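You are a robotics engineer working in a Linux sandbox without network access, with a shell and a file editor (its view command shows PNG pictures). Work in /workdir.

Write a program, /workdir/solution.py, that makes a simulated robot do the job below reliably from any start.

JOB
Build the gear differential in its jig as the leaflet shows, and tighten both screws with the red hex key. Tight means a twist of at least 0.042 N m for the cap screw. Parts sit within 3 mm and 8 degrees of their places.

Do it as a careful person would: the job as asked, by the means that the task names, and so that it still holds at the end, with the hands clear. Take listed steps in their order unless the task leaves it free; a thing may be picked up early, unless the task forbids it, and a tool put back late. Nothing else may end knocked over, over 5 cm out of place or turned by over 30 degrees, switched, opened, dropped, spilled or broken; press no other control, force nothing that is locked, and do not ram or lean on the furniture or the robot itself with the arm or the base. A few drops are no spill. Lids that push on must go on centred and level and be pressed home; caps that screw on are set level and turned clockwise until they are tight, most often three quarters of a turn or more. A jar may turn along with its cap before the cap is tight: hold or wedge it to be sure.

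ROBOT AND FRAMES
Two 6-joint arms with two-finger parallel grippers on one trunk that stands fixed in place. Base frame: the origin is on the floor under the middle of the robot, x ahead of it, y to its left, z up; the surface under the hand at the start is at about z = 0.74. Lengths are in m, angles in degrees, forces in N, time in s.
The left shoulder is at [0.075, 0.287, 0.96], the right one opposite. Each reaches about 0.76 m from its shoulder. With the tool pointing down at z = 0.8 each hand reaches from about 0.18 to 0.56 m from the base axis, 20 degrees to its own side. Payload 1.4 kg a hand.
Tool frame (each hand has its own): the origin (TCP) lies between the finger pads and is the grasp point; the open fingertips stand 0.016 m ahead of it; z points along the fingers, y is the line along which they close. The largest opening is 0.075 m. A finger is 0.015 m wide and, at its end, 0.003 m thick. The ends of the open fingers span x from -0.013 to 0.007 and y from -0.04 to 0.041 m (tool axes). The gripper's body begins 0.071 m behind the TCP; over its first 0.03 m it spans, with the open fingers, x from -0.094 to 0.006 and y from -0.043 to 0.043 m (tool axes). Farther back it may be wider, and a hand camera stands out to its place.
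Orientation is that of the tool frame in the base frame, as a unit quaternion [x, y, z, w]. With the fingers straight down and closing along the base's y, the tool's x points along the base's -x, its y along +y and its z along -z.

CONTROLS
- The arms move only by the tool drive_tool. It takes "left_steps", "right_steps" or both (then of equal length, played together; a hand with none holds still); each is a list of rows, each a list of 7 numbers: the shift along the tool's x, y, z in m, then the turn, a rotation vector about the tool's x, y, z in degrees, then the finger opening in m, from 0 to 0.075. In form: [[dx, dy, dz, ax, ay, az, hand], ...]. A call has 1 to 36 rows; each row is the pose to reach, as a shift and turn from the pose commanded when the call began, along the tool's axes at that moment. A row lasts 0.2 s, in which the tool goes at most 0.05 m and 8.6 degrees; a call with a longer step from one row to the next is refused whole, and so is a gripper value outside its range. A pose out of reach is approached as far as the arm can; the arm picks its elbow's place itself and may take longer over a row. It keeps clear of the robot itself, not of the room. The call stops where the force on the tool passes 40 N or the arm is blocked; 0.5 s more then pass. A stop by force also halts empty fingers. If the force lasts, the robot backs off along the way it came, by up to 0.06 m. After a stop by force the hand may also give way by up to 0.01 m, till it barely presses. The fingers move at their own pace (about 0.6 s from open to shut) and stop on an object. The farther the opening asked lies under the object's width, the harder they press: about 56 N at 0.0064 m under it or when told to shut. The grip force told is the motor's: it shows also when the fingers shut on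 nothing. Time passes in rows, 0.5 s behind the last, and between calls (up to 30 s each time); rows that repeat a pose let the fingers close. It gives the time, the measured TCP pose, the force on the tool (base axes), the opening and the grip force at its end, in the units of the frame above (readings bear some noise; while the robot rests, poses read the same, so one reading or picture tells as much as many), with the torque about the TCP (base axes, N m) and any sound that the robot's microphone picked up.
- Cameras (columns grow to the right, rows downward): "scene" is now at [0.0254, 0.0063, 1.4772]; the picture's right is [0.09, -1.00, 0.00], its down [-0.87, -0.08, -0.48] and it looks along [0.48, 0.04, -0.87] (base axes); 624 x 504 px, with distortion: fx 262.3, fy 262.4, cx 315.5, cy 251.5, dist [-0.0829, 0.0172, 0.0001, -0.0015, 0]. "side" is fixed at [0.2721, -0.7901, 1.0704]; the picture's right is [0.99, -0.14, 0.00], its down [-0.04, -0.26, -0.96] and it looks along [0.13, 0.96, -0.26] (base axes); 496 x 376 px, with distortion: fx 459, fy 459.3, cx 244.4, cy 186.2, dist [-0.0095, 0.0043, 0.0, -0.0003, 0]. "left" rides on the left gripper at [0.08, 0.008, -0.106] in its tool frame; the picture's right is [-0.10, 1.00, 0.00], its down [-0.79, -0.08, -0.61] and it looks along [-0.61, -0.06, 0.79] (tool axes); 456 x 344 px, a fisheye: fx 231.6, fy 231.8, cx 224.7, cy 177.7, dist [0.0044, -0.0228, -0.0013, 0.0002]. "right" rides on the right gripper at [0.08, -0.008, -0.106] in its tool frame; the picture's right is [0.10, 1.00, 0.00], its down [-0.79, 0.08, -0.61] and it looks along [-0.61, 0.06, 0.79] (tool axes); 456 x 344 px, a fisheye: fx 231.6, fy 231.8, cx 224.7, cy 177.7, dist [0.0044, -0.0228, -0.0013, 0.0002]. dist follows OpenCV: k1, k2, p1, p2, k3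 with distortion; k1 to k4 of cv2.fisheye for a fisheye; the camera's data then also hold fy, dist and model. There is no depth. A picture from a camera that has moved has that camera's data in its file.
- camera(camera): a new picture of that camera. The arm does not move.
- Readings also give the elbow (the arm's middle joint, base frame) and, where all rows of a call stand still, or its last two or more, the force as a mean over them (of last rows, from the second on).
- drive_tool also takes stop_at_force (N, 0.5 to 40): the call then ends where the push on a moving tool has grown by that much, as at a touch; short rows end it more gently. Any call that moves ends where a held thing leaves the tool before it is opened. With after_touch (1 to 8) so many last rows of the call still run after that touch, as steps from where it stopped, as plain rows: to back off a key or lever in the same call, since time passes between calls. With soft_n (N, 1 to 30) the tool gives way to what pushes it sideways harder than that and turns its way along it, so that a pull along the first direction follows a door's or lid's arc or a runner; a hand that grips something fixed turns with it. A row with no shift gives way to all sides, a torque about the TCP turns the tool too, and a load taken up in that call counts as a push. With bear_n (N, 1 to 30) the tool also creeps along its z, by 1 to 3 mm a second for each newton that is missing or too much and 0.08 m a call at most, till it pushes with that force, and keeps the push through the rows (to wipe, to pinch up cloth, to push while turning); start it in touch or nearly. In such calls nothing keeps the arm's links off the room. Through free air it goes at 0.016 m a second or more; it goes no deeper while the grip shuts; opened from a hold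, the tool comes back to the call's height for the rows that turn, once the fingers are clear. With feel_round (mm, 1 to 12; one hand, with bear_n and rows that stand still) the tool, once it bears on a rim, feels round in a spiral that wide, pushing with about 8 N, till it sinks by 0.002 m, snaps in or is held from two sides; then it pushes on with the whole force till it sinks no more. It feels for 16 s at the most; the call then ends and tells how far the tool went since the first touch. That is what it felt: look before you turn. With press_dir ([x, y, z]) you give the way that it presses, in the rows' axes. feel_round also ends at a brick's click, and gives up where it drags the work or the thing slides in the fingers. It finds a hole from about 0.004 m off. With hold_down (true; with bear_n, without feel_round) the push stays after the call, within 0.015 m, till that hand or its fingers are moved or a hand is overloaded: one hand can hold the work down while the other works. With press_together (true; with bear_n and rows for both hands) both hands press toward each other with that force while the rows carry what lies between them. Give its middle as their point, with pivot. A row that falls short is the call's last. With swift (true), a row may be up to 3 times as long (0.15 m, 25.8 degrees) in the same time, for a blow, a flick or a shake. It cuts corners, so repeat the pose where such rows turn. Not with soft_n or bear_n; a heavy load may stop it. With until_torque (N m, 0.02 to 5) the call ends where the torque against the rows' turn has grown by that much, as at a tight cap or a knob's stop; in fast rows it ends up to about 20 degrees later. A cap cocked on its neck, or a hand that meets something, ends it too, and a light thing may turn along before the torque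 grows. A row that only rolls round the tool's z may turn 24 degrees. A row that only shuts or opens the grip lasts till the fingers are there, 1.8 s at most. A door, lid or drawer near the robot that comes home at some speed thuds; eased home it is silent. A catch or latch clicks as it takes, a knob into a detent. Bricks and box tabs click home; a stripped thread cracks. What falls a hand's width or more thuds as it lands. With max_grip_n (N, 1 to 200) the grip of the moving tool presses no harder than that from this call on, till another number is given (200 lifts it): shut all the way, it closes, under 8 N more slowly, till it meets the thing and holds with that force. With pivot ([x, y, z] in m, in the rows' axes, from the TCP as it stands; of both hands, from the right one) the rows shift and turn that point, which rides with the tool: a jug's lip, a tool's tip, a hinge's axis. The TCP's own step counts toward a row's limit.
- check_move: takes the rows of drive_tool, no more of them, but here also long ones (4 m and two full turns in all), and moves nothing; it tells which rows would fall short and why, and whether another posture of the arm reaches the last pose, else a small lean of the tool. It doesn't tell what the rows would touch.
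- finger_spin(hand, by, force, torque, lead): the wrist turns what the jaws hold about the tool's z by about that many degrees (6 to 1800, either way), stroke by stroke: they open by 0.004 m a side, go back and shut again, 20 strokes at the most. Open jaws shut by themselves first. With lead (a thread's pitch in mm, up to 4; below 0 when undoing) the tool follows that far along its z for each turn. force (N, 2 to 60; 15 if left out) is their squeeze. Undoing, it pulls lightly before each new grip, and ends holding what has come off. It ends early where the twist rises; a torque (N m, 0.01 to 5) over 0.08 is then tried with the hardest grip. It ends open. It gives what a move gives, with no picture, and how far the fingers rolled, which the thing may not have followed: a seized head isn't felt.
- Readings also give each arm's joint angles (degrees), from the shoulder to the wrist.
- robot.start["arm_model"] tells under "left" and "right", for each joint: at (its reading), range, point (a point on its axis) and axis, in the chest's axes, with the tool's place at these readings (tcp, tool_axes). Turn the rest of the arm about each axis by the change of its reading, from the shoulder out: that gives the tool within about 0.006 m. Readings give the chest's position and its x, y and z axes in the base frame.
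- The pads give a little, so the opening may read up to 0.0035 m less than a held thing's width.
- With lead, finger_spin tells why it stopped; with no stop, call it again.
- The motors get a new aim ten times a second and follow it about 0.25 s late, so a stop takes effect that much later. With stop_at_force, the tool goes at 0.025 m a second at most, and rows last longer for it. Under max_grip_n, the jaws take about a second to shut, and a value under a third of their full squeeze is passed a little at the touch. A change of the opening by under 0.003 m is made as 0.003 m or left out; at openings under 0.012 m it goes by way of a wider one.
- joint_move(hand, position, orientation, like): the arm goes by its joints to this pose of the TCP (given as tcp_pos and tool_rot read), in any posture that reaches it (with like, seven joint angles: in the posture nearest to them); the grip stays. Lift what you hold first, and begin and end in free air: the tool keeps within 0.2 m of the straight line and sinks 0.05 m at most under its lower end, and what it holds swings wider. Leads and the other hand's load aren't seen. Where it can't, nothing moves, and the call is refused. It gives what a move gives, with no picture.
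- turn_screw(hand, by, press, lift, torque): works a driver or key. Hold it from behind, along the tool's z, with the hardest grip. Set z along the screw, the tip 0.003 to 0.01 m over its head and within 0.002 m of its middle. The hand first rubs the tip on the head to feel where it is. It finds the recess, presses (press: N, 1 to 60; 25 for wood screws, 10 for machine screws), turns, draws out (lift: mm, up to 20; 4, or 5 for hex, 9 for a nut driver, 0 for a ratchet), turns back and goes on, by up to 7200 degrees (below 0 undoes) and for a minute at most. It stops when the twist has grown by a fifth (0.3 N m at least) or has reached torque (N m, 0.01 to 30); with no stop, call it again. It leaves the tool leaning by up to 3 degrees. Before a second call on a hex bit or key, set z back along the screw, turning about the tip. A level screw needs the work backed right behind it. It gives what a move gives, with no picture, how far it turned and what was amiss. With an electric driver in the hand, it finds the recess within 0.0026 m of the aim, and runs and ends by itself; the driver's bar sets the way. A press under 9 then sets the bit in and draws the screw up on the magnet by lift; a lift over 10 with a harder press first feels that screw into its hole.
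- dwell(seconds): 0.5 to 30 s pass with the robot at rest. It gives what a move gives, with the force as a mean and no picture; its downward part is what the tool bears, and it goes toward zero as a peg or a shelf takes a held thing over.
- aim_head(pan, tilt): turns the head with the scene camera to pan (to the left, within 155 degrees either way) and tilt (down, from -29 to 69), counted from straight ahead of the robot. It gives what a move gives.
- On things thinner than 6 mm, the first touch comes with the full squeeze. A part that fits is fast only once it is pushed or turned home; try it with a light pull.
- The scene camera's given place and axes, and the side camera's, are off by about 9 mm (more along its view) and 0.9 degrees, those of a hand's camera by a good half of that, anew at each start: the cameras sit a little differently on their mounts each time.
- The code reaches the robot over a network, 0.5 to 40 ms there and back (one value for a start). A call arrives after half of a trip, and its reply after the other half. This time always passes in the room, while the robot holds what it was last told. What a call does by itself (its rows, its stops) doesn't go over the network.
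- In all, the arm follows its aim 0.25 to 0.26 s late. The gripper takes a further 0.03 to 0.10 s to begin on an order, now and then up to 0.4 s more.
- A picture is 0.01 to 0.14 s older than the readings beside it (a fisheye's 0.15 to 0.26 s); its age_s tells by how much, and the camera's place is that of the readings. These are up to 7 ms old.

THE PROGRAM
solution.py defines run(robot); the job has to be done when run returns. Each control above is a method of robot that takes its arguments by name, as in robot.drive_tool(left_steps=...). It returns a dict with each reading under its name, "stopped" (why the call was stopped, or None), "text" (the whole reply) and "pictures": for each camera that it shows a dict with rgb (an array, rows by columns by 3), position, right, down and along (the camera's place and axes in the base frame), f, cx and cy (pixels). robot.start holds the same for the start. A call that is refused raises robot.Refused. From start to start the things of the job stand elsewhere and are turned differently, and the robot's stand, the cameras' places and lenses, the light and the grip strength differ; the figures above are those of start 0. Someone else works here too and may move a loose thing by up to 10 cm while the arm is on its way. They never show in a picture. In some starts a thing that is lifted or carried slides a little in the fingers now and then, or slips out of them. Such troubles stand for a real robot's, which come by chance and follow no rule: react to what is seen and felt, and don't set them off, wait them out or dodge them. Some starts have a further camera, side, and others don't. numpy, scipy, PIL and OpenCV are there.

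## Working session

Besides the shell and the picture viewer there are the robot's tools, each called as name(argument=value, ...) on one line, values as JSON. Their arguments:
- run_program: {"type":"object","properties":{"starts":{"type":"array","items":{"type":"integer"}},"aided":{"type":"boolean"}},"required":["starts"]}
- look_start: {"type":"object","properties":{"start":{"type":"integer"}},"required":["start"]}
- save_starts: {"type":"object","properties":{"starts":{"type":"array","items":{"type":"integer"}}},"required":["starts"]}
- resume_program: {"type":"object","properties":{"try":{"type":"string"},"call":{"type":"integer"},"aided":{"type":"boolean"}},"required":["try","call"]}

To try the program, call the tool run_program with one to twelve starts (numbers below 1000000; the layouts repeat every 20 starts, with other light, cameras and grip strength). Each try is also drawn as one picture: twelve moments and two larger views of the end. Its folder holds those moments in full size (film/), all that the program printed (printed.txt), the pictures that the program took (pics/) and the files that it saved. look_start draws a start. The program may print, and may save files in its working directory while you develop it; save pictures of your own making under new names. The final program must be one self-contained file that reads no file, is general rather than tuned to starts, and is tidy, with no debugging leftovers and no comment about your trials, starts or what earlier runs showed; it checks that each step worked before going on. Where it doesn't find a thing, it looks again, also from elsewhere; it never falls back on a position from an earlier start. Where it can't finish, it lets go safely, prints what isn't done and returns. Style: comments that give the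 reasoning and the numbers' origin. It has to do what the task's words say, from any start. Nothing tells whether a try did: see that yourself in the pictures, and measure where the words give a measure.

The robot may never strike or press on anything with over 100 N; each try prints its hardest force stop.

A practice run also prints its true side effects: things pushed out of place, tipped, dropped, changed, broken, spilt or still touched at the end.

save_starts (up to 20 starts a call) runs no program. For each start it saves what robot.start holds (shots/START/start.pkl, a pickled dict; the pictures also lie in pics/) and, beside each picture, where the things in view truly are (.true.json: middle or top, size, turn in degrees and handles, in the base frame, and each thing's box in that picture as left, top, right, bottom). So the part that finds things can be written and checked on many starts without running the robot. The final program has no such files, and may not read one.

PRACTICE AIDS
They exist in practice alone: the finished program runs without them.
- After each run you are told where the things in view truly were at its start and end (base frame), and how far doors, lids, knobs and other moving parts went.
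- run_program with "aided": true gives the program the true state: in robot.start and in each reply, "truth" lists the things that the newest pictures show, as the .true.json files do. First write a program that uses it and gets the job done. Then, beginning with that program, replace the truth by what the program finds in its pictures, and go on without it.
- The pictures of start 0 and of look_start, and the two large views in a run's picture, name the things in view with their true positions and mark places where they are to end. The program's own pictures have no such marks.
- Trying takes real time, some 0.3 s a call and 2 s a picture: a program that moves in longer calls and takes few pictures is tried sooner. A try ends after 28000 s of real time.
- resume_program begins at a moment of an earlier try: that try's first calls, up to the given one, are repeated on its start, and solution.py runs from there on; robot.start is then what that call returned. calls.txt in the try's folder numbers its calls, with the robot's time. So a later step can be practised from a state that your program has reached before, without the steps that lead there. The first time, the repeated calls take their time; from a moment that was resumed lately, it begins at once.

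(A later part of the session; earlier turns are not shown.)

```bash
cd /workdir && cat src/d_view.py src/e_world.py src/f_motion.py
```

```text
# ---------------------------------------------------------------------------- pictures and fitting

class View:
    """A picture with its lens and the best known place of its camera (columns right, down, along)."""

    def __init__(self, pic):
        self.rgb = pic["rgb"]
        self.f, self.c = np.array([pic["f"], pic.get("fy", pic["f"])]), np.array([pic["cx"], pic["cy"]])
        self.k = np.array(pic.get("dist", np.zeros(5)), float)
        self.fisheye = pic.get("model") == "fisheye"
        U, _, Vt = np.linalg.svd(np.array([pic["right"], pic["down"], pic["along"]], float).T)
        self.told = frame(pic["position"], U @ Vt)
        self.T = self.told.copy()
        self.free = np.ones(self.rgb.shape[:2], np.uint8)
        self.own = []
        self.gain = np.ones(3, np.float32)
        self.cache = {}

    def bend(self, a):
        """Picture radius (in focal lengths) of a ray at the angle `a` from the optical axis."""
        k = self.k
        if self.fisheye:
            s = a * a
            return a * (1 + s * (k[0] + s * (k[1] + s * (k[2] + s * k[3]))))
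        r = np.tan(np.minimum(a, 1.15))
        return r * (1 + r * r * (k[0] + r * r * k[1]))

    def project(self, pts):
        p = (pts - self.T[:3, 3]) @ self.T[:3, :3]
        r = np.hypot(p[..., 0], p[..., 1]) + 1e-12
        return p[..., :2] * (self.bend(np.minimum(np.arctan2(r, p[..., 2]), 1.5)) / r)[..., None] * self.f + self.c

    def rays(self, px):
        m = (np.asarray(px, float) - self.c) / self.f
        r = np.hypot(m[..., 0], m[..., 1]) + 1e-12
        table = np.linspace(0, 1.5 if self.fisheye else 1.15, 300)
        a = np.interp(r, self.bend(table), table)
        return np.concatenate([m * (np.sin(a) / r)[..., None], np.cos(a)[..., None]], -1) @ self.T[:3, :3].T

    def on_plane(self, px, z):
        d = self.rays(px)
        return self.T[:3, 3] + d * ((z - self.T[2, 3]) / np.minimum(d[..., 2], -0.02))[..., None]

    def usable(self, px):
        h, w = self.free.shape
        x, y = np.rint(px[..., 0]).astype(int), np.rint(px[..., 1]).astype(int)
        return (x > 2) & (x < w - 3) & (y > 2) & (y < h - 3) & (self.free[y.clip(0, h - 1), x.clip(0, w - 1)] > 0)

    def balance(self):
        """Scales the channels so that the table looks like WOOD, whatever the light and exposure."""
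        h, w = self.free.shape
        px = np.stack(np.meshgrid(np.arange(10, w - 10, 5), np.arange(5, h - 10, 5)), -1).reshape(-1, 2)
        c = self.rgb[px[:, 1], px[:, 0]].astype(float) + 1
        warm = np.log(c[:, 0] / c[:, 2])
        wood = (warm > 0.2) & (warm < 0.9) & (c[:, 0] > 60) & (c[:, 1] > 0.7 * c[:, 0]) & self.usable(px)
        if wood.sum() > 50:
            self.gain = (WOOD / np.median(c[wood], 0)).astype(np.float32)
        self.cache = {}

    def smooth(self, blur):
        if blur not in self.cache:
            self.cache[blur] = cv2.GaussianBlur(self.rgb * self.gain, (0, 0), blur)
        return self.cache[blur]

    def sample(self, px, blur=0.6):
        grid = px.reshape(-1, px.shape[-2], 2).astype(np.float32)
        return cv2.remap(self.smooth(blur), grid, None, cv2.INTER_CUBIC if blur < 1 else cv2.INTER_LINEAR,
                         borderMode=cv2.BORDER_REPLICATE).reshape(px.shape[:-1] + (3,))


class Edges:
    """The edges of one thing that a view should show, with the colour step expected across each."""

    def __init__(self, view, thing, others=(), most=400):
        self.view, self.thing = view, thing
        eye = view.T[:3, 3]
        pts, tan, owner = thing.shape.outline(apply(inv(thing.T), eye))
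        pts, tan = apply(thing.T, pts), tan @ thing.T[:3, :3].T
        px = view.project(pts)
        way = view.project(pts + 1e-5 * tan) - px
        # An edge seen nearly end-on tells nothing.
        ok = np.flatnonzero(view.usable(px) & (norm(way, axis=1) * norm(pts - eye, axis=1) > 0.3e-5 * view.f[0]))
        if len(ok) > 2 * most:
            ok = ok[np.linspace(0, len(ok) - 1, 2 * most).astype(int)]
        pts, px, owner, n = pts[ok], px[ok], owner[ok], unit(way[ok] * 1e3)[:, ::-1] * [1, -1]
        scene = [thing] + [t for t in list(others) + view.own if t.name != thing.name]
        probes = view.rays(px[:, None] + np.array([-1.8, -0.15, 0.15, 1.8])[:, None] * n[:, None])
        depth, colour, which = (a.reshape((len(px), 4) + a.shape[1:]) for a in trace(scene, eye, probes.reshape(-1, 3)))
        step = colour[:, 2] - colour[:, 1]
        size = norm(step, axis=1)
        off = depth[:, 1:3] - norm(pts - eye, axis=1)[:, None]
        ok = (np.abs(off.min(1)) < 3.5 * MM) & (size > 25) & (which[:, 1:3] == 0).any(1)
        # Two edges closer than the lens's blur push each other's peaks apart, so they count less.
        crowd = (norm(colour[:, 0] - colour[:, 1], axis=1) + norm(colour[:, 3] - colour[:, 2], axis=1)) / (size + 1)
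        self.pts, self.px, self.n, self.owner = pts[ok], px[ok], n[ok], owner[ok]
        self.step, self.size, self.clean = unit(step[ok]), size[ok], 1 / (1 + 3 * crowd[ok] ** 2)
        self.rim = (which[ok, 1] != which[ok, 2])
        self.flow = np.stack([view.project(self.pts + 1e-5 * a) - self.px for a in np.eye(3)], -1) / 1e-5

    def motion(self, about):
        """Pixels moved (N x 2 x 6) for a shift of the thing and a turn about the point `about`."""
        return np.concatenate([self.flow, np.cross((self.pts - about)[:, None], self.flow)], -1)

    def response(self, px, blur):
        """From about -1 to 1: how well the picture shows each edge at the pixels `px` (... x N x 2)."""
        d = self.n * max(1.2, blur)
        change = self.view.sample(px + d, blur) - self.view.sample(px - d, blur)
        fit = (change * self.step).sum(-1)
        return np.tanh(fit / (0.3 * self.size + 8)) * np.abs(fit) / (norm(change, axis=-1) + 3)

    def measure(self, reach):
        """How far across each edge the picture shows it (pixels), and how much to trust that."""
        s = np.arange(-reach - 1, reach + 1.01, 0.5)
        line = self.view.sample(self.px[:, None] + s[:, None] * self.n[:, None])
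        change = line[:, 2:] - line[:, :-2]
        fit = (change * self.step[:, None]).sum(-1)
        a, b, c = fit[:, :-2], fit[:, 1:-1], fit[:, 2:]
        good = np.tanh(b / (0.15 * self.size[:, None] + 4)) * (b / (norm(change[:, 1:-1], axis=-1) + 1)) ** 2
        good = good * ((b >= a) & (b > c) & (b > 3))
        i = (good * np.exp(-0.5 * (s[2:-2] / reach) ** 2)).argmax(1)
        j = np.arange(len(i))
        a, b, c = a[j, i], b[j, i], c[j, i]
        return s[2:-2][i] + 0.25 * ((a - c) / np.minimum(a - 2 * b + c, -1e-6)).clip(-1, 1), good[j, i] * self.clean


EDGE_NOISE = 0.6  # pixels; wider than one edge point's scatter, as neighbouring points share their errors


def solve(J, r, w, info, pull, width):
    """Robust least squares for J d = r with a prior (information `info`, centred on `pull`)."""
    d = np.zeros(J.shape[1])
    for scale in (width, width, width * 0.6, width * 0.4, width * 0.25, 0, 0):
        k = w / (1 + ((r - J @ d) / max(scale, 0.5)) ** 2) ** 2 / EDGE_NOISE ** 2
        H = J.T @ (J * k[:, None]) + info
        d = np.linalg.solve(H, J.T @ (k * r) + info @ pull)
    return d, H


def search(sets, motions, cov, rounds=5, count=400):
    """The offset, within about two deviations `cov` of none, at which the edges match best."""
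    rng = np.random.default_rng(0)
    root = np.linalg.cholesky(cov)
    picks = [np.linspace(0, len(e.px) - 1, min(len(e.px), 90)).astype(int) for e in sets]
    thin = []
    for e, k in zip(sets, picks):
        t = object.__new__(Edges)
        t.view, t.px, t.n, t.step, t.size = e.view, e.px[k], e.n[k], e.step[k], e.size[k]
        thin.append(t)
    flows = [m[k] @ root for m, k in zip(motions, picks)]
    reach = math.sqrt(np.mean(np.concatenate([(f ** 2).sum((1, 2)) for f in flows])))
    best, width = np.zeros((1, len(cov))), 1.1
    for _ in range(rounds):
        z = np.r_[best, best[rng.integers(len(best), size=count)] + width * rng.standard_normal((count, len(cov)))]
        blur = min((1, 2, 3, 5, 8), key=lambda b: abs(b - 0.35 * width * reach))
        score = sum(t.response(t.px + np.moveaxis(f @ z.T, -1, 0), blur).sum(1) for t, f in zip(thin, flows))
        score = score / sum(len(k) for k in picks) - 0.004 * (z ** 2).sum(1)
        best, width = z[np.argsort(-score)[:12]], width * 0.5
    return root @ best[0]


def spread(mm, degrees):
    return np.diag(np.r_[np.broadcast_to(mm, 3) * MM, np.broadcast_to(degrees, 3) * RAD] ** 2)


def agreement(sets):
    """The share of the expected edges that the picture shows within about a pixel."""
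    total = hits = 0
    for e in (e for e in sets if len(e.px)):
        r, w = e.measure(2)
        total += e.clean.sum()
        hits += (np.minimum(w * 1.6, e.clean) * np.exp(-(r / 1.1) ** 4)).sum()
    return hits / (total + 2)


def locate_camera(view, marks, others, cov):
    """Moves the view's camera, from a guess with the covariance `cov`, to where the `marks` fit."""
    guess, info = view.T.copy(), np.linalg.inv(cov)
    wide = cov[3:, 3:].trace() + cov[:3, :3].trace() / 0.04 > 0.014 ** 2
    H, sets = info, []
    for reach in (None, 5, 3, 2) if wide else (4, 2):
        sets = [e for e in (Edges(view, t, others) for t in marks) if len(e.px) > 5]
        if not sets:
            return 0.0, cov
        motions = [-e.motion(view.T[:3, 3]) for e in sets]
        if reach is None:
            d = search(sets, motions, cov, 6, 600)
        else:
            J = np.concatenate([np.einsum("ni,nij->nj", e.n, m) for e, m in zip(sets, motions)])
            r, w = (np.concatenate(a) for a in zip(*(e.measure(reach) for e in sets)))
            d, H = solve(J, r, w, info, gap(guess, view.T), reach)
        view.T = nudge(view.T, d)
    for e in sets:
        e.px = view.project(e.pts)
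    return agreement(sets), np.linalg.inv(H)


def fit_thing(thing, views, others, cov, reaches=(None, 3, 2, 2), extra=None):
    """Moves `thing`, from a guess whose centre and turn have the covariance `cov`, to where the views show it.

    Returns the share of its edges that the views show there and the covariance that is left.
    """
    pivot = frame(thing.shape.mid)
    guess, info = thing.T @ pivot, np.linalg.inv(cov)
    H, sets = info, []
    for reach in reaches:
        sets = [e for e in (Edges(v, thing, others) for v in views) if len(e.px) > 3]
        if not sets:
            return 0.0, cov
        now = thing.T @ pivot
        motions = [e.motion(now[:3, 3]) for e in sets]
        if reach is None:
            d = search(sets, motions, cov, 4, 200)
        else:
            J = np.concatenate([np.einsum("ni,nij->nj", e.n, m) for e, m in zip(sets, motions)])
            r, w = (np.concatenate(a) for a in zip(*(e.measure(reach) for e in sets)))
            d, H = solve(J, r, w, info, gap(guess, now), reach)
        thing.T = nudge(now, d) @ inv(pivot)
    for e, m in zip(sets, motions):
        e.px = e.px + m @ d
    return agreement(sets), np.linalg.inv(H)


# ---------------------------------------------------------------------------- where things truly are

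class Arm:
    """One arm's readings, and the corrections that turn them into true places.

    The corrections are joint offsets (0-5), the shoulder's place (6-11), the camera's seat (12-17), sag under
    the arm's weight (18-21) and a slack (22-27) for the rest, which holds near the present pose only.
    """

    SLACK = np.r_[[0.8 * MM] * 3, [0.15 * RAD] * 3]
    DOUBT = np.r_[[2.5 * RAD] * 6, [10 * MM] * 3, [0.3 * RAD] * 3, 4 * MM, 3 * MM, 6 * MM, [0.35 * RAD] * 3,
                  [0.8 * RAD] * 4, SLACK]

    def __init__(self, start, name):
        self.name, self.chain, self.fix = name, Chain(start, name), np.zeros(len(self.DOUBT))
        self.fix[18:22] = np.array([0.4, 0, 0.4, 1.0]) * RAD  # the usual sag of a level link
        self.opening = self.fingers = None
        self.read(start)
        self.seat = inv(self.chain.fk(self.q)) @ View(start["pictures"][name]).told

    def read(self, reply):
        told = frame(reply[self.name + "_tcp_pos"], Rotation.from_quat(reply[self.name + "_tool_rot"]).as_matrix())
        joints = self.chain.joints(reply[self.name + "_joint angles"])
        # The joint readings are rounded to 0.1 degree, 0.7 mm at the tool; the tool's place is read more finely.
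        J, weight = self.chain.jacobian(joints), np.diag([1e4] * 3 + [5e2] * 3)
        self.q = joints + np.linalg.lstsq(np.r_[weight @ J, 2e3 * np.eye(6)],
                                          np.r_[weight @ gap(told, self.chain.fk(joints)), np.zeros(6)], rcond=None)[0]
        self.force = np.array(reply[self.name + "_ft_force"])
        self.torque = np.array(reply[self.name + "_wrist_torque"])  #dev
        opening = reply[self.name + "_opening"]
        if self.opening is None or abs(opening - self.opening) > 0.15 * MM:
            self.opening, self.fingers = opening, finger_shape(opening)

    def bend(self, q, fix):
        fore, pitch = math.sin(q[1] + q[2] - self.chain.crank), q[1] + q[2] + q[3]
        return fix[:6] + [0, fix[18] * math.sin(q[1]) + fix[19] * fore, fix[20] * fore,
                          fix[21] * math.sin(pitch), 0.7 * fix[21] * math.sin(q[4]) * math.cos(pitch), 0]

    def stand(self, fix):
        return nudge(frame(self.chain.base), fix[6:12]) @ frame(-self.chain.base)

    def tool(self, q=None, fix=None):
        q, fix = self.q if q is None else q, self.fix if fix is None else fix
        return nudge(self.stand(fix) @ self.chain.fk(q + self.bend(q, fix)), fix[22:])

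    def eye(self, fix=None):
        """The camera in the tool's frame."""
        return self.seat @ nudge(np.eye(4), (self.fix if fix is None else fix)[12:18])

    def joints_for(self, T, margin=3 * RAD):
        """The readings at which the tool is truly at T; None if they are not well within the arm's range."""
        q = self.chain.ik(inv(self.stand(self.fix)) @ nudge(T, -self.fix[22:]))
        if q is None:
            return None
        q = q - self.bend(q - self.bend(q, self.fix), self.fix)
        # Near the stretched elbow small steps of the tool need large ones of the joints.
        fine = (q > self.chain.lo + margin).all() and (q < self.chain.hi - margin).all() and q[2] > self.chain.crank + 4 * margin
        return q if fine else None

    def leverage(self, about, camera=False):
        """How each correction shifts (at the point `about`) and turns what rides on the tool or on the camera."""
        def pose(fix):
            return self.tool(fix=fix) @ self.eye(fix) if camera else self.tool(fix=fix)
        T = pose(self.fix)
        steps = np.array([pose(self.fix + 1e-6 * e) for e in np.eye(len(self.fix))]) @ inv(T) - np.eye(4)
        return np.r_[(steps[:, :3] @ np.r_[about, 1]).T, steps[:, (2, 0, 1), (1, 2, 0)].T] / 1e-6

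    def body(self, T=None, fingers=None):
        T = self.tool() if T is None else T
        return [Thing(self.name + " fingers", fingers or self.fingers, T), Thing(self.name + " palm", PALM, T),
< truncated lines 295-354 >
...   way = np.abs(arm.q - before) @ [1, 1, 1, 0.6, 0.6, 0.3]
            # The slack is forgotten over some 25 degrees of joint travel, and play shows at the least movement.
            keep = math.exp(-way / (25 * RAD) - 0.02 * min(1, way / (0.7 * RAD)))
            s = slice(self.slot[arm.name].stop - 6, self.slot[arm.name].stop)
            arm.fix[22:] *= keep
            self.P[s] *= keep
            self.P[:, s] *= keep
            self.P[s, s] += np.diag(arm.SLACK ** 2) * (1 - keep ** 2)
        self.carry()

    def carry(self):
        for name, (arm, grip) in self.grips.items():
            self.things[name].T = arm.tool() @ grip

    def correct(self, A, S, found, left):
        """Takes in that the quantity A x, of covariance S, was `found`, with the covariance `left`."""
        K = self.P @ A.T @ np.linalg.inv(S)
        self.P -= K @ (S - left) @ K.T
        x = K @ found
        for arm in self.arms:
            arm.fix += x[self.slot[arm.name]]
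        for name, thing in self.things.items():
            mid = frame(thing.shape.mid)
            step = mid @ nudge(np.eye(4), x[self.slot[name]]) @ inv(mid)
            thing.T = thing.T @ step
            if name in self.grips:
                self.grips[name] = self.grips[name][0], self.grips[name][1] @ step
        self.carry()

    def leverage(self, thing, about):
        """How the state shifts (at the point `about`) and turns a thing."""
        A = np.zeros((6, len(self.P)))
        if thing.name in self.slot:
            R = thing.T[:3, :3]
            A[:, self.slot[thing.name]] = np.block([[R, np.cross(R.T, about - thing.centre()).T], [0 * R, R]])
        arm = self.grips[thing.name][0] if thing.name in self.grips else next(
            (a for a in self.arms if thing.name == a.name + " fingers"), None)
        if arm:
            A[:, self.slot[arm.name]] = arm.leverage(about)
        return A

    def scene(self, arm):
        """Everything that `arm`'s camera can see or that can hide something from it."""
        return list(self.things.values()) + [t for a in self.arms for t in a.body()[:1 if a is arm else 3]]

    def orient(self, arm, view, marks):
        """Finds the camera roughly from all marks at once, while its place is too vague for any single one."""
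        A = np.zeros((6, len(self.P)))
        A[:, self.slot[arm.name]] = arm.leverage(view.T[:3, 3], True)
        S = A @ self.P @ A.T
        if S[3:, 3:].trace() < (0.8 * RAD) ** 2:
            return True
        if locate_camera(view, marks, self.scene(arm), S)[0] < 0.4:
            return False
        noise = spread(3, 0.6)
        self.correct(A, S + noise, gap(view.T, arm.tool() @ arm.eye()), 0 * S)
        return True

    def measure(self, arm, view, thing, need):
        """Fits one thing in a picture and takes that in if at least the share `need` of its edges shows.

        Returns that share, or None if too little of the thing can be seen from there to tell.
        """
        view.T, scene, centre = arm.tool() @ arm.eye(), self.scene(arm), thing.centre()
        ray = centre - view.T[:3, 3]
        if unit(ray) @ view.T[:3, 2] < 0.25:
            return None
        edges = Edges(view, thing, scene)
        if edges.clean.sum() < 10:
            return None
        A = self.leverage(thing, centre)
        A[:, self.slot[arm.name]] -= arm.leverage(centre, True)
        # Blur and glare move outlines by some tenths of a pixel: that mostly looks like another distance.
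        pixel, size = norm(ray) / view.f[0], 2 * edges.px.std(0).max() + 3
        S = A @ self.P @ A.T + spread(0.12 * pixel / MM, 0.25 / size / RAD)
        S[:3, :3] += np.outer(ray, ray) * (0.3 / size) ** 2
        flow = edges.motion(centre)
        vague = math.sqrt(np.einsum("nij,jk,nik->", flow, S, flow) / len(flow))
        trial = thing.at(thing.T)
        score, left = fit_thing(trial, [view], scene, S, (None, 3, 2, 2) if vague > 2 else (3, 2))
        mid = frame(thing.shape.mid)
        found = gap(trial.T @ mid, thing.T @ mid)
        self.last = found, vague, found @ np.linalg.solve(S, found)  #dev
        if score >= need:
            self.correct(A, S, found, left)
            view.T = arm.tool() @ arm.eye()
        return score


# ---------------------------------------------------------------------------- moving

class Trouble(Exception):
    """A step did not work out."""


def between(A, B, f):
    return nudge(A, gap(B, A) * f)


def lifted(T, by):
    """T moved by a vector, or straight up by a number."""
    return frame(T[:3, 3] + (by * Z if np.isscalar(by) else by), T[:3, :3])


def turned(T, point, angle):
    """T turned about the vertical through a point."""
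    return frame(point, rz(angle)) @ frame(-point) @ T


def heading(T):
    return math.atan2(T[1, 0], T[0, 0])


class Hand(Arm):
    """Drives one arm against its friction.

    A joint stays put until its command is about BAND ahead, then follows that far behind. So the command leads
    each joint by its band while it is to move, and returns to the joint afterwards.
    """

    BAND = np.array([0.3, 1.9, 0.85, 1.1, 0.9, 0.7]) * RAD
    STIFFNESS = np.array([80, 80, 80, 10, 10, 10])  # N m per radian, from pressing on the table
    SCATTER = np.array([0.06, 0.25, 0.4, 0.15, 0.1, 0.1]) * RAD  # of a small step, as the joint breaks free

    def __init__(self, robot, name):
        super().__init__(robot.start, name)
        self.robot, self.world = robot, None
        self.hold, self.unsure = None, False  # how it holds a part, and whether that needs a second look
        self.aim, self.exact, self.jaws = self.chain.fk(self.q), False, min(self.opening, 0.075)
        # Friction differs from arm to arm, so these are learnt as it moves, for either way round: the lead
        # while gliding, and the lead that breaks a joint free in a short or a long kick.
        self.band = np.array([self.BAND * 0.85] * 2)
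        self.stiction = np.array([[self.BAND * 1.35] * 2, [self.BAND * [1.5, 0.9, 1, 1, 1, 1]] * 2])

    def call(self, control, **arguments):
        try:
            reply = getattr(self.robot, control)(**arguments)
        except self.robot.Refused as refusal:
            raise Trouble(str(refusal))
        self.world.read(reply)
        return reply

    def resync(self):
        """Makes the commanded pose known again, after a stop or a control that chose its own way. Free air only."""
        for rise in (0, 0.004, 0.01):
            T = lifted(self.chain.fk(self.q), rise)
            try:
                self.call("joint_move", hand=self.name, position=T[:3, 3].tolist(), like=self.chain.reading(self.q),
                          orientation=Rotation.from_matrix(T[:3, :3]).as_quat().tolist())
                self.aim, self.exact = T, True
                return
            except Trouble:
                continue

    def play(self, commands):
        """Runs rows through these commanded joints. Returns the last reply."""
        poses = [self.aim]
        for q in commands:
            T, last = self.chain.fk(np.clip(q, self.chain.lo + 0.003, self.chain.hi - 0.003)), poses[-1]
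            step = gap(T, last)
            n = math.ceil(max(norm(step[:3]) / 0.048, norm(step[3:]) / (8.3 * RAD), 1e-9))
            poses += [between(last, T, (i + 1) / n) for i in range(n)]
        for first in range(0, len(poses) - 1, 36):
            part = [inv(poses[first]) @ T for T in poses[first + 1:first + 37]]
            rows = [[*D[:3, 3], *(rotvec(D) / RAD), self.jaws] for D in part]
            reply = self.call("drive_tool", **{self.name + "_steps": np.array(rows).tolist()})
            if reply["stopped"] or "out of reach" in reply["text"]:
                self.aim, self.exact = self.chain.fk(self.q), False
                raise Trouble(reply["stopped"] or f"the {self.name} arm fell short")
        self.aim = poses[-1]
        return reply

    def lead(self, q, force, tip):
        """How far the command must lie beyond the joints q to exert `force` at the point `tip` of the tool."""
        T, pts, axes = self.chain.links(q)
        return np.cross(axes, apply(T, tip) - pts) @ force / self.STIFFNESS

    def follow(self, poses):
        """The joints for a row of true poses."""
        path = [self.joints_for(T, 1.5 * RAD) for T in poses]
        if any(q is None for q in path):
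            raise Trouble(f"the {self.name} arm can't reach there")

    def line(self, goal):
        """True poses along the straight line from here to `goal`."""
        start = self.tool()
        step = gap(goal, start)
        n = math.ceil(max(norm(step[:3]) / 0.008, norm(step[3:]) / (4 * RAD), 1e-9))
        return [between(start, goal, (i + 1) / n) for i in range(n)]

    def paced(self, path, pace):
        """The joint path from the present pose, cut into rows of `pace` metres that start and end gently."""
        path = np.array([self.q] + list(path))
        poses = [self.chain.fk(q) for q in path]
        steps = np.array([gap(b, a) for a, b in zip(poses, poses[1:])])
        length = np.r_[0, np.cumsum(np.maximum(norm(steps[:, :3], axis=1), 0.3 * norm(steps[:, 3:], axis=1)) + 1e-9)]
        n = math.ceil(length[-1] / pace)
        speed = np.minimum(1, np.minimum(np.arange(1, n + 3), np.arange(n + 2, 0, -1)) / 2.5) if n > 1 else np.ones(1)
        marks = np.r_[0, np.cumsum(speed)] / speed.sum() * length[-1]
        return np.array([np.interp(marks, length, column) for column in path.T]).T

    def led(self, path):
        """The commands that take the joints along a path (after its first point) in spite of their friction."""
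        way = np.clip(np.diff(path, axis=0) / (0.04 * RAD), -1, 1)
        return path[1:] + way * np.where(way > 0, self.band[1], self.band[0])

    def glide(self, path, pace=0.03, free=True):
        """Follows a joint path and comes to rest, so that a picture taken next is a still one."""
        path = self.paced(path, pace)
        commands = list(self.led(path))
        reply = self.play(commands + commands[-1:] * 2 + [path[-1]])
        if self.exact and free:
            last = path[-1] - path[max(0, len(path) - 5)]
            which = (last > 0).astype(int), range(6)
            clear = (np.abs(last) > 0.5 * RAD) & (last * (path[-1] - path[-2]) > 0.03 * RAD * np.abs(last))
            self.band[which] += 0.5 * np.clip((path[-1] - self.q) * np.sign(last), -0.8 * RAD, 0.8 * RAD) * clear
            self.band = np.clip(self.band, 0.3 * self.BAND, 1.8 * self.BAND)
        if (np.abs(self.q - path[-1]) > self.BAND + 1.2 * RAD).any():
            print("glide off", self.name, (self.q - path[-1]) / RAD, reply["stopped"], reply["text"][:200].split("left_tcp")[0])  #dev
        return reply

    def slide(self, goal, pace=0.02, free=True):
        return self.glide(self.follow(self.line(goal)), pace, free)

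    def withdraw(self, goal):
        """Slides toward `goal` as far as the arm can."""
        poses = list(itertools.takewhile(lambda T: self.joints_for(T, 1.5 * RAD) is not None, self.line(goal)))
        if poses:
            self.glide(self.follow(poses), 0.01, False)

    def inch(self, step):
        """Turns joints by small amounts, each with a short kick that barely breaks it free."""
        before, long = self.q, (np.abs(step) > 0.7 * RAD) | (np.arange(6) == 0)
        which, gain = (long.astype(int), (step > 0).astype(int), range(6)), np.where(long, 1.0, 0.5)
        kick, rows = np.sign(step) * self.stiction[which] + step / gain, np.where(long, 3, 1)
        self.play([before + np.where(rows > i, kick, step) for i in range(rows[step != 0].max() + 2)])
        short = np.abs(step) - np.sign(step) * (self.q - before)
        self.stiction[which] += 0.5 * np.clip(short / gain, -0.4 * RAD, 0.4 * RAD)
        self.stiction = np.clip(self.stiction, 0.5 * self.BAND, 2.4 * self.BAND)

    def settle(self, goal, point, allow, tries=8):
        """Brings the tool to the true pose `goal` within `allow` (shift at `point`, turn; base axes).

        Each round uses only the joints whose gain outweighs their scatter. Returns whether it got there.
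        """
        for _ in range(tries):
            T = self.tool()
            tip = apply(inv(goal), point)
            error = np.r_[point - apply(T, tip), gap(goal, T)[3:]] / allow
            if np.abs(error).max() < 1 or _ == tries - 1: print("  settle", _, (error * allow * SC).round(2))  #dev
            if np.abs(error).max() < 1:
                return True
            J = self.chain.jacobian(self.q)
            J[:3] += np.cross(J[3:].T, apply(T, tip) - T[:3, 3]).T
            J, best = J / allow[:, None], (3 * norm(error) ** 2, None)
            for choice in range(1, 64):
                used = np.array([choice >> j & 1 for j in range(6)], bool)
                step = np.zeros(6)
                step[used] = np.linalg.solve(J[:, used].T @ J[:, used] + np.eye(used.sum()) * (0.2 / RAD) ** 2, J[:, used].T @ error)
                cost = 3 * norm(error - J @ step) ** 2 + ((J * self.SCATTER)[:, used] ** 2).sum()
                if cost < best[0]:
                    best = cost, step
            if best[0] > 2.7 * norm(error) ** 2:
                print("  settle gives up", _, (error * allow * SC).round(2))  #dev
                break
            self.inch(best[1])
        return False

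    def downward(self, point):
        """How a point that rides on the tool moves as the shoulder joint alone turns by a radian."""
        _, pts, axes = self.chain.links(self.q)
        return np.cross(axes[1], point - pts[1])

    def touch_down(self, point, depth, force):
        """Lowers a point on the tool by `depth` and bears on with `force`.

        Joints that start together break free at different moments, which sends the tool a millimetre astray.
        The shoulder alone keeps to its arc.
        """
        q, tip = self.q, apply(inv(self.tool()), point)
        step = np.eye(6)[1] * (self.band[1, 1] - depth / self.downward(point)[2])
        self.play([q + step + self.lead(q, -push * Z, tip) for push in (force / 3, force)])

    def press_round(self, T, point, start, end, force):
        """Turns the tool round the vertical through a point on it, bearing down there.

        The angles count from the pose T. Whatever the tool is now off that way is made up for as it goes.
        """
        share = np.linspace(0, 1, 2 + int(abs(end - start) / (6.7 * RAD)))
        path, tip = self.follow(turned(T, point, start + (end - start) * f) for f in share), apply(inv(T), point)
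        path += np.outer(1 - share, self.q - path[0])
        commands = [command + self.lead(q, -force * Z, tip) for q, command in zip(path[1:], self.led(path))]
        self.play(commands + commands[-1:])

    def grip(self, opening, force=200, wait=5):
        self.jaws = opening
        return self.call("drive_tool", **{self.name + "_steps": [[0, 0, 0, 0, 0, 0, opening]] * wait}, max_grip_n=force)
```

```bash
cd /workdir && sed -n 68,135p src/e_world.py; cat src/g_cell.py
```

```text
        return np.r_[(steps[:, :3] @ np.r_[about, 1]).T, steps[:, (2, 0, 1), (1, 2, 0)].T] / 1e-6

    def body(self, T=None, fingers=None):
        T = self.tool() if T is None else T
        return [Thing(self.name + " fingers", fingers or self.fingers, T), Thing(self.name + " palm", PALM, T),
                Thing(self.name + " lens", LENS, T @ self.seat)]


class World:
    """The arms' corrections and the things' places, estimated together by a Kalman filter.

    The jig defines the frame. Every picture measures things against its camera, so what counts for a fit, the
    place of one thing against another, is known far better than the readings alone would tell.
    """

    def __init__(self, arms, names):
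        self.arms, self.things, self.grips, self.slot = arms, {}, {}, {}
        n = 0
        for name, size in [(a.name, len(a.fix)) for a in arms] + [(name, 6) for name in names]:
            self.slot[name], n = slice(n, n + size), n + size
        self.P = np.zeros((n, n))
        for arm in arms:
            self.P[self.slot[arm.name], self.slot[arm.name]] = np.diag(arm.DOUBT ** 2)

    def put(self, thing, cov, arm=None):
        """Starts a thing afresh at its present place, in `arm`'s fingers if given; `cov` is in the base's axes."""
        s, turn = self.slot[thing.name], np.kron(np.eye(2), thing.T[:3, :3])
        self.P[s], self.P[:, s] = 0, 0
        self.P[s, s] = turn.T @ cov @ turn
        self.things[thing.name] = thing
        self.grips.pop(thing.name, None)
        if arm:
            self.grips[thing.name] = arm, inv(arm.tool()) @ thing.T

    def loosen(self, thing, cov):
        s, turn = self.slot[thing.name], np.kron(np.eye(2), thing.T[:3, :3])
        self.P[s, s] += turn.T @ cov @ turn

    def forget(self, name):
        self.things.pop(name, None)
        self.grips.pop(name, None)

    def held(self, arm):
        return next((self.things[name] for name, (a, _) in self.grips.items() if a is arm), None)

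    def shake(self, arm):
        """Widens the doubt about an arm's joint offsets and slack, so that a picture can set them right again."""
        s = self.slot[arm.name]
        self.P[s, s] += np.diag(np.r_[[0.8 * RAD] * 6, np.zeros(16), [4 * MM] * 3, [RAD] * 3] ** 2)

    def state(self):
        return self.P.copy(), [arm.fix.copy() for arm in self.arms], [t.T for t in self.things.values()], dict(self.grips)

    def restore(self, state):
        self.P, fixes, places, self.grips = state
        for arm, fix in zip(self.arms, fixes):
            arm.fix = fix
        for thing, T in zip(self.things.values(), places):
            thing.T = T

    def read(self, reply):
        for arm in self.arms:
            before = arm.q
            arm.read(reply)
            way = np.abs(arm.q - before) @ [1, 1, 1, 0.6, 0.6, 0.3]
            # The slack is forgotten over some 25 degrees of joint travel, and play shows at the least movement.
            keep = math.exp(-way / (25 * RAD) - 0.02 * min(1, way / (0.7 * RAD)))
            s = slice(self.slot[arm.name].stop - 6, self.slot[arm.name].stop)


# ---------------------------------------------------------------------------- the work place

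KIND = {"jig": "jig", "gear board": "gear board", "flange board": "flange board", "case": "case", "lower sun": "sun",
        "cross": "cross", "upper sun": "sun", "gasket": "gasket", "ring": "ring", "first screw": "screw",
        "second screw": "screw", "key": "key", "bearing": "bearing", "cup": "cup"}
MARKS = ("jig", "gear board", "flange board")
FIRM = 0.42  # share of its edges that a thing must show for a picture to be steadied by it
LIMB = 0.045  # half the thickness of an arm's links


def pointing(p, roll=0.0, pitch=0.0, side=0.0):
    """A tool frame at p with the fingers down, rolled about the vertical, then leaned (degrees)."""
    return frame(p, rz(roll * RAD) @ rx(side * RAD) @ ry((180 - pitch) * RAD))


def bearing(hand, point):
    """The direction of a point from an arm's shoulder, in degrees."""
    return math.atan2(*(point - hand.chain.base)[1::-1]) / RAD


def apart(a, b, far=0.04):
    """The gap between two things; gaps over `far` are given as `far`."""
    if norm(a.centre() - b.centre()) > a.shape.radius + b.shape.radius + far:
        return far
    for one, other in ((a, b), (b, a)):
        pts = apply(inv(other.T) @ one.T, one.shape.skin)
        pts = pts[((pts > other.shape.lo - far) & (pts < other.shape.hi + far)).all(1)]
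        if len(pts):
            far = min(far, other.shape.distance(pts).min())
    return far


def mean(scores):
    return sum(scores.values()) / max(1, len(scores))


def lowest(thing):
    return (thing.shape.skin @ thing.T[2, :3]).min() + thing.T[2, 3]


class Cell:
    """Both hands in their surroundings: looking, and getting about without touching anything."""

    def __init__(self, robot):
        self.robot, self.rng, self.walls = robot, np.random.default_rng(0), []
        self.left, self.right = self.hands = Hand(robot, "left"), Hand(robot, "right")
        self.world = self.left.world = self.right.world = World(self.hands, KIND)
        self.things = self.world.things
        self.firm = list(MARKS)  # things whose places can be trusted to steady a picture

    def other(self, hand):
        return self.left if hand is self.right else self.right

    def picture(self, hand):
        view = View(self.robot.camera(camera=hand.name)["pictures"][hand.name])
        view.T = hand.tool() @ hand.eye()
        # The gripper's rails hide all below a third of a focal length; the lens's circle ends at 0.98.
        y, x = np.indices(view.free.shape)
        view.free[(y > view.c[1] + 0.3 * view.f[1]) | (np.hypot(x - view.c[0], y - view.c[1]) > 0.96 * view.f[0])] = 0
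        view.balance()
        return view

    def steady(self, hand, view, firm):
        """Finds a picture's camera by firm things. Returns the share of its edges that each visible one shows."""
        view.T, scores = hand.tool() @ hand.eye(), {}
        if self.world.orient(hand, view, firm):
            for thing in firm:
                self.world.last = None  #dev
                scores[thing.name] = self.world.measure(hand, view, thing, FIRM)
                view.last[thing.name] = self.world.last  #dev
        return {name: score for name, score in scores.items() if score is not None}

    def look(self, hand, *wanted):
        """Takes a picture, finds its camera by the firm things, then measures the wanted ones. Returns the view."""
        view, world = self.picture(hand), self.world
        eye = world.slot[hand.name].start + 12
        if world.P.diagonal()[eye:eye + 3].max() > (0.6 * MM) ** 2 and not world.held(hand):
            world.measure(hand, view, hand.body()[0], 0.4)
        away = {self.things[name]: norm(self.things[name].centre() - view.T[:3, 3]) for name in self.firm}
        firm = [t for t in away if t not in wanted and (t.name in MARKS or away[t] < 0.26)]
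        firm.sort(key=lambda t: away[t] / math.sqrt(t.shape.radius))
        view.last = {}  #dev
        before, scores = world.state(), self.steady(hand, view, firm)
        # A poor match may mean that the arm is farther off than was thought, so it gets a wider search.
        if mean(scores) < 0.55:
            first = world.state()
            world.restore(before)
            world.shake(hand)
            wider = self.steady(hand, view, firm)
            print("   relocate", scores and round(mean(scores), 2), round(mean(wider), 2))  #dev
            if mean(wider) > max(FIRM, mean(scores) + 0.1):
                scores = wider
            else:
                world.restore(first)
        view.scores, view.steady = scores, max(scores.values(), default=0) >= FIRM
        # The boards lie loose, so one that fails to match where the jig does may have been pushed.
        for board in (t for t in firm if scores.get(t.name, 1) < 0.25 and t.name in MARKS and scores.get("jig", 0) > 0.55):
            before = world.state()
            world.loosen(board, spread([10, 10, 0], [0, 0, 5]))
            if (world.measure(hand, view, board, 0.6) or 0) < 0.6:
                world.restore(before)
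            else: print("   BOARD MOVED", board.name, world.last[0] * SC)  #dev
        for thing in wanted:
            world.last = None  #dev
            scores[thing.name] = world.measure(hand, view, thing, 0.28 if view.steady else 0.5)
            view.last[thing.name] = world.last  #dev
        view.T, view.own, view.cache = hand.tool() @ hand.eye(), world.scene(hand)[len(self.things):], {}
        dev_look(self, hand, view, wanted)  #dev
        return view

    def limbs(self, hand, q):
        pts = hand.chain.links(q + hand.bend(q, hand.fix))[1]
        pts[0] = pts[0] - 0.16 * Z  # the shoulder stands on a post
        return np.concatenate([np.linspace(pts[i], pts[i + 1], n) for i, n in ((0, 4), (1, 6), (2, 6), (3, 2))])

    def room(self, hand, q, fingers=None, load=None, skip=(), far=0.04):
        """The least gap between the arm at the joints q, with `load` (a thing and its grip), and all else."""
        T, other = hand.tool(q), self.other(hand)
        own = hand.body(T, fingers) + ([load[0].at(T @ load[1])] if load else [])
        rest = [t for t in self.things.values() if t.name not in skip and t.name != own[-1].name] + self.walls
        if "flange board" in self.things and "key" not in self.things:
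            rest.append(Thing("key", KEY_ROOM, self.things["flange board"].T))
        limbs = self.limbs(hand, q)
        far = min([far] + [lowest(t) - TABLE for t in own] + [t.distance(limbs).min() - LIMB for t in self.walls]
                  + [t.distance(limbs[:7]).min() - LIMB for t in own])
        if other.name not in skip:
            theirs, body = self.limbs(other, other.q), other.body()
            # The robot refuses to come near itself, so the arms keep a further 15 mm apart.
            far = min([far + 0.015, norm(limbs[:, None] - theirs, axis=2).min() - 2 * LIMB]
                      + [t.distance(limbs).min() - LIMB for t in body] + [t.distance(theirs).min() - LIMB for t in own]
                      + [apart(a, b, far + 0.015) for a in own for b in body]) - 0.015
        for a in own:
            for b in rest:
                far = apart(a, b, far)
        return far

    def load(self, hand):
        thing = self.world.held(hand)
        return thing and (thing, self.world.grips[thing.name][1])

    def raised(self, hand, q, height):
        """Joints for the pose at q lifted by `height`, drawn in toward the shoulder as far as the reach needs."""
        T = hand.tool(q)
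        inward = unit((hand.chain.base - T[:3, 3]) * [1, 1, 0])
        tries = (hand.joints_for(lifted(T, height * (Z + k * inward)), 1.5 * RAD) for k in (0, 0.25, 0.5, 1))
        return next((found for found in tries if found is not None), None)

    def route(self, hand, goal):
        """A joint path to the joints `goal` that keeps 25 mm from everything, or as much as its ends allow; or None.

        It also keeps 60 mm over the table, above any part that is not where it was last seen.
        """
        load = self.load(hand)
        fingers = None if load else finger_shape(max(hand.opening, hand.jaws))
        ends = [min(0.025, self.room(hand, q, fingers, load)) for q in (hand.q, goal)]
        places = [hand.tool(q)[:3, 3] for q in (hand.q, goal)]
        ceiling = TABLE + 0.06 + max(0.016, places[0][2] - lowest(load[0]) if load else 0)

        def spare(corners, least):
            worst, path = 1.0, []
            for a, b in zip(corners, corners[1:]):
                path += list(np.linspace(a, b, 2 + int(np.abs(b - a) @ [1, 1, 1, 0.6, 0.6, 0.4] / (3 * RAD)))[1:])
            for i in self.rng.permutation(len(path)):
                p = hand.tool(path[i])[:3, 3]
                need = min([0.025] + [end - 0.003 + 0.25 * norm(p - place) for end, place in zip(ends, places)])
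                height = min([ceiling] + [place[2] - 0.003 + 0.5 * norm((p - place)[:2]) for place in places])
                worst = min(worst, self.room(hand, path[i], fingers, load, far=0.026) - need, (p[2] - height) / 3)
                if worst < least:
                    break
            return worst, path

        best = -1.0, None
        heights = [(0, 0), (0.04, 0), (0, 0.04), (0.04, 0.04), (0.08, 0.04), (0.04, 0.08), (0.09, 0.09), (0.14, 0.14)]
        for i, (up, down) in enumerate(heights + list(self.rng.uniform(0, 0.14, (40, 2)))):
            corners = [hand.q, self.raised(hand, hand.q, up), self.raised(hand, goal, down), goal]
            if i >= len(heights):
                corners.insert(2, hand.joints_for(pointing(self.rng.uniform([0.2, -0.15, 0.92], [0.42, 0.15, 1.05])
                                                           + hand.chain.base[1] * Y, self.rng.uniform(-60, 60))))
            best = max(best, spare([q for q in corners if q is not None], best[0]), key=lambda found: found[0])
            if best[0] >= 0:
                break
        if best[0] < 0: print("route", hand.name, i, round(best[0] * 1e3, 1), np.round(ends, 3))  #dev
        return best[1] if best[0] > -0.012 else None

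    def travel(self, hand, goal, must=True):
        """Takes the hand through free air to the true pose `goal`. Returns whether there was a way."""
        if not hand.exact:
            hand.resync()
        path = self.route(hand, hand.follow([goal])[0])
        if path:
            hand.glide(path, 0.03 if self.world.held(hand) else 0.04)
        elif must:
            raise Trouble(f"the {hand.name} arm has no free way")
        return bool(path)

    def park(self, hand):
        place = pointing([0.25, math.copysign(0.42, hand.chain.base[1]), 0.98])
        if norm(hand.tool()[:3, 3] - place[:3, 3]) > 0.04:
            self.travel(hand, place)

    def behold(self, hand, point, course, slope, distance, *wanted, across=0.0):
        """Looks at `point` from about that distance, along a ray of about that course and slope from the vertical.

        The point comes to lie 22 degrees above the picture's middle, clear of the fingers; `across` is the tangent
        of an angle by which it, and the ray, go to the side. Returns the view in a list, which is empty if there is
        no such view or its camera's place stays unknown.
        """
        eye = hand.eye()
        ray = eye[:3, :3] @ unit([across, -0.4, 1])
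        changes = itertools.product(range(-120, 121, 20), range(-30, 31, 10), (0, 0.025, 0.05, 0.09), (0, -20, 20))
        blocks = [t for t in [*self.things.values(), *self.other(hand).body()] if t.distance(point) > 0.025]
        refusals = 0
        for turn, lean, farther, side in sorted(changes, key=lambda c: norm(np.array(c) / [40, 15, 0.03, 15])):
            T = pointing(point, course + turn, slope + lean - 15, side) @ frame(-eye[:3, 3] - ray * (distance + farther))
            q, camera = hand.joints_for(T, 6 * RAD), apply(T, eye[:3, 3])
            if (q is not None and refusals < 3 and q[3] > 0
                    and self.room(hand, q, SHAPES["open"], self.load(hand), far=0.025) >= 0.025
                    and trace(blocks, camera, unit(point - camera)[None])[0][0] > distance + farther - 0.03):
                hand.jaws = hand.jaws if self.world.held(hand) else 0.075
                self.dbg = turn, lean, farther, side, (q / RAD).round()  #dev
                if not self.travel(hand, T, False):
                    refusals += 1
                    continue
                view = self.look(hand, *wanted)
                return [view] if view.steady else []
        return []
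```

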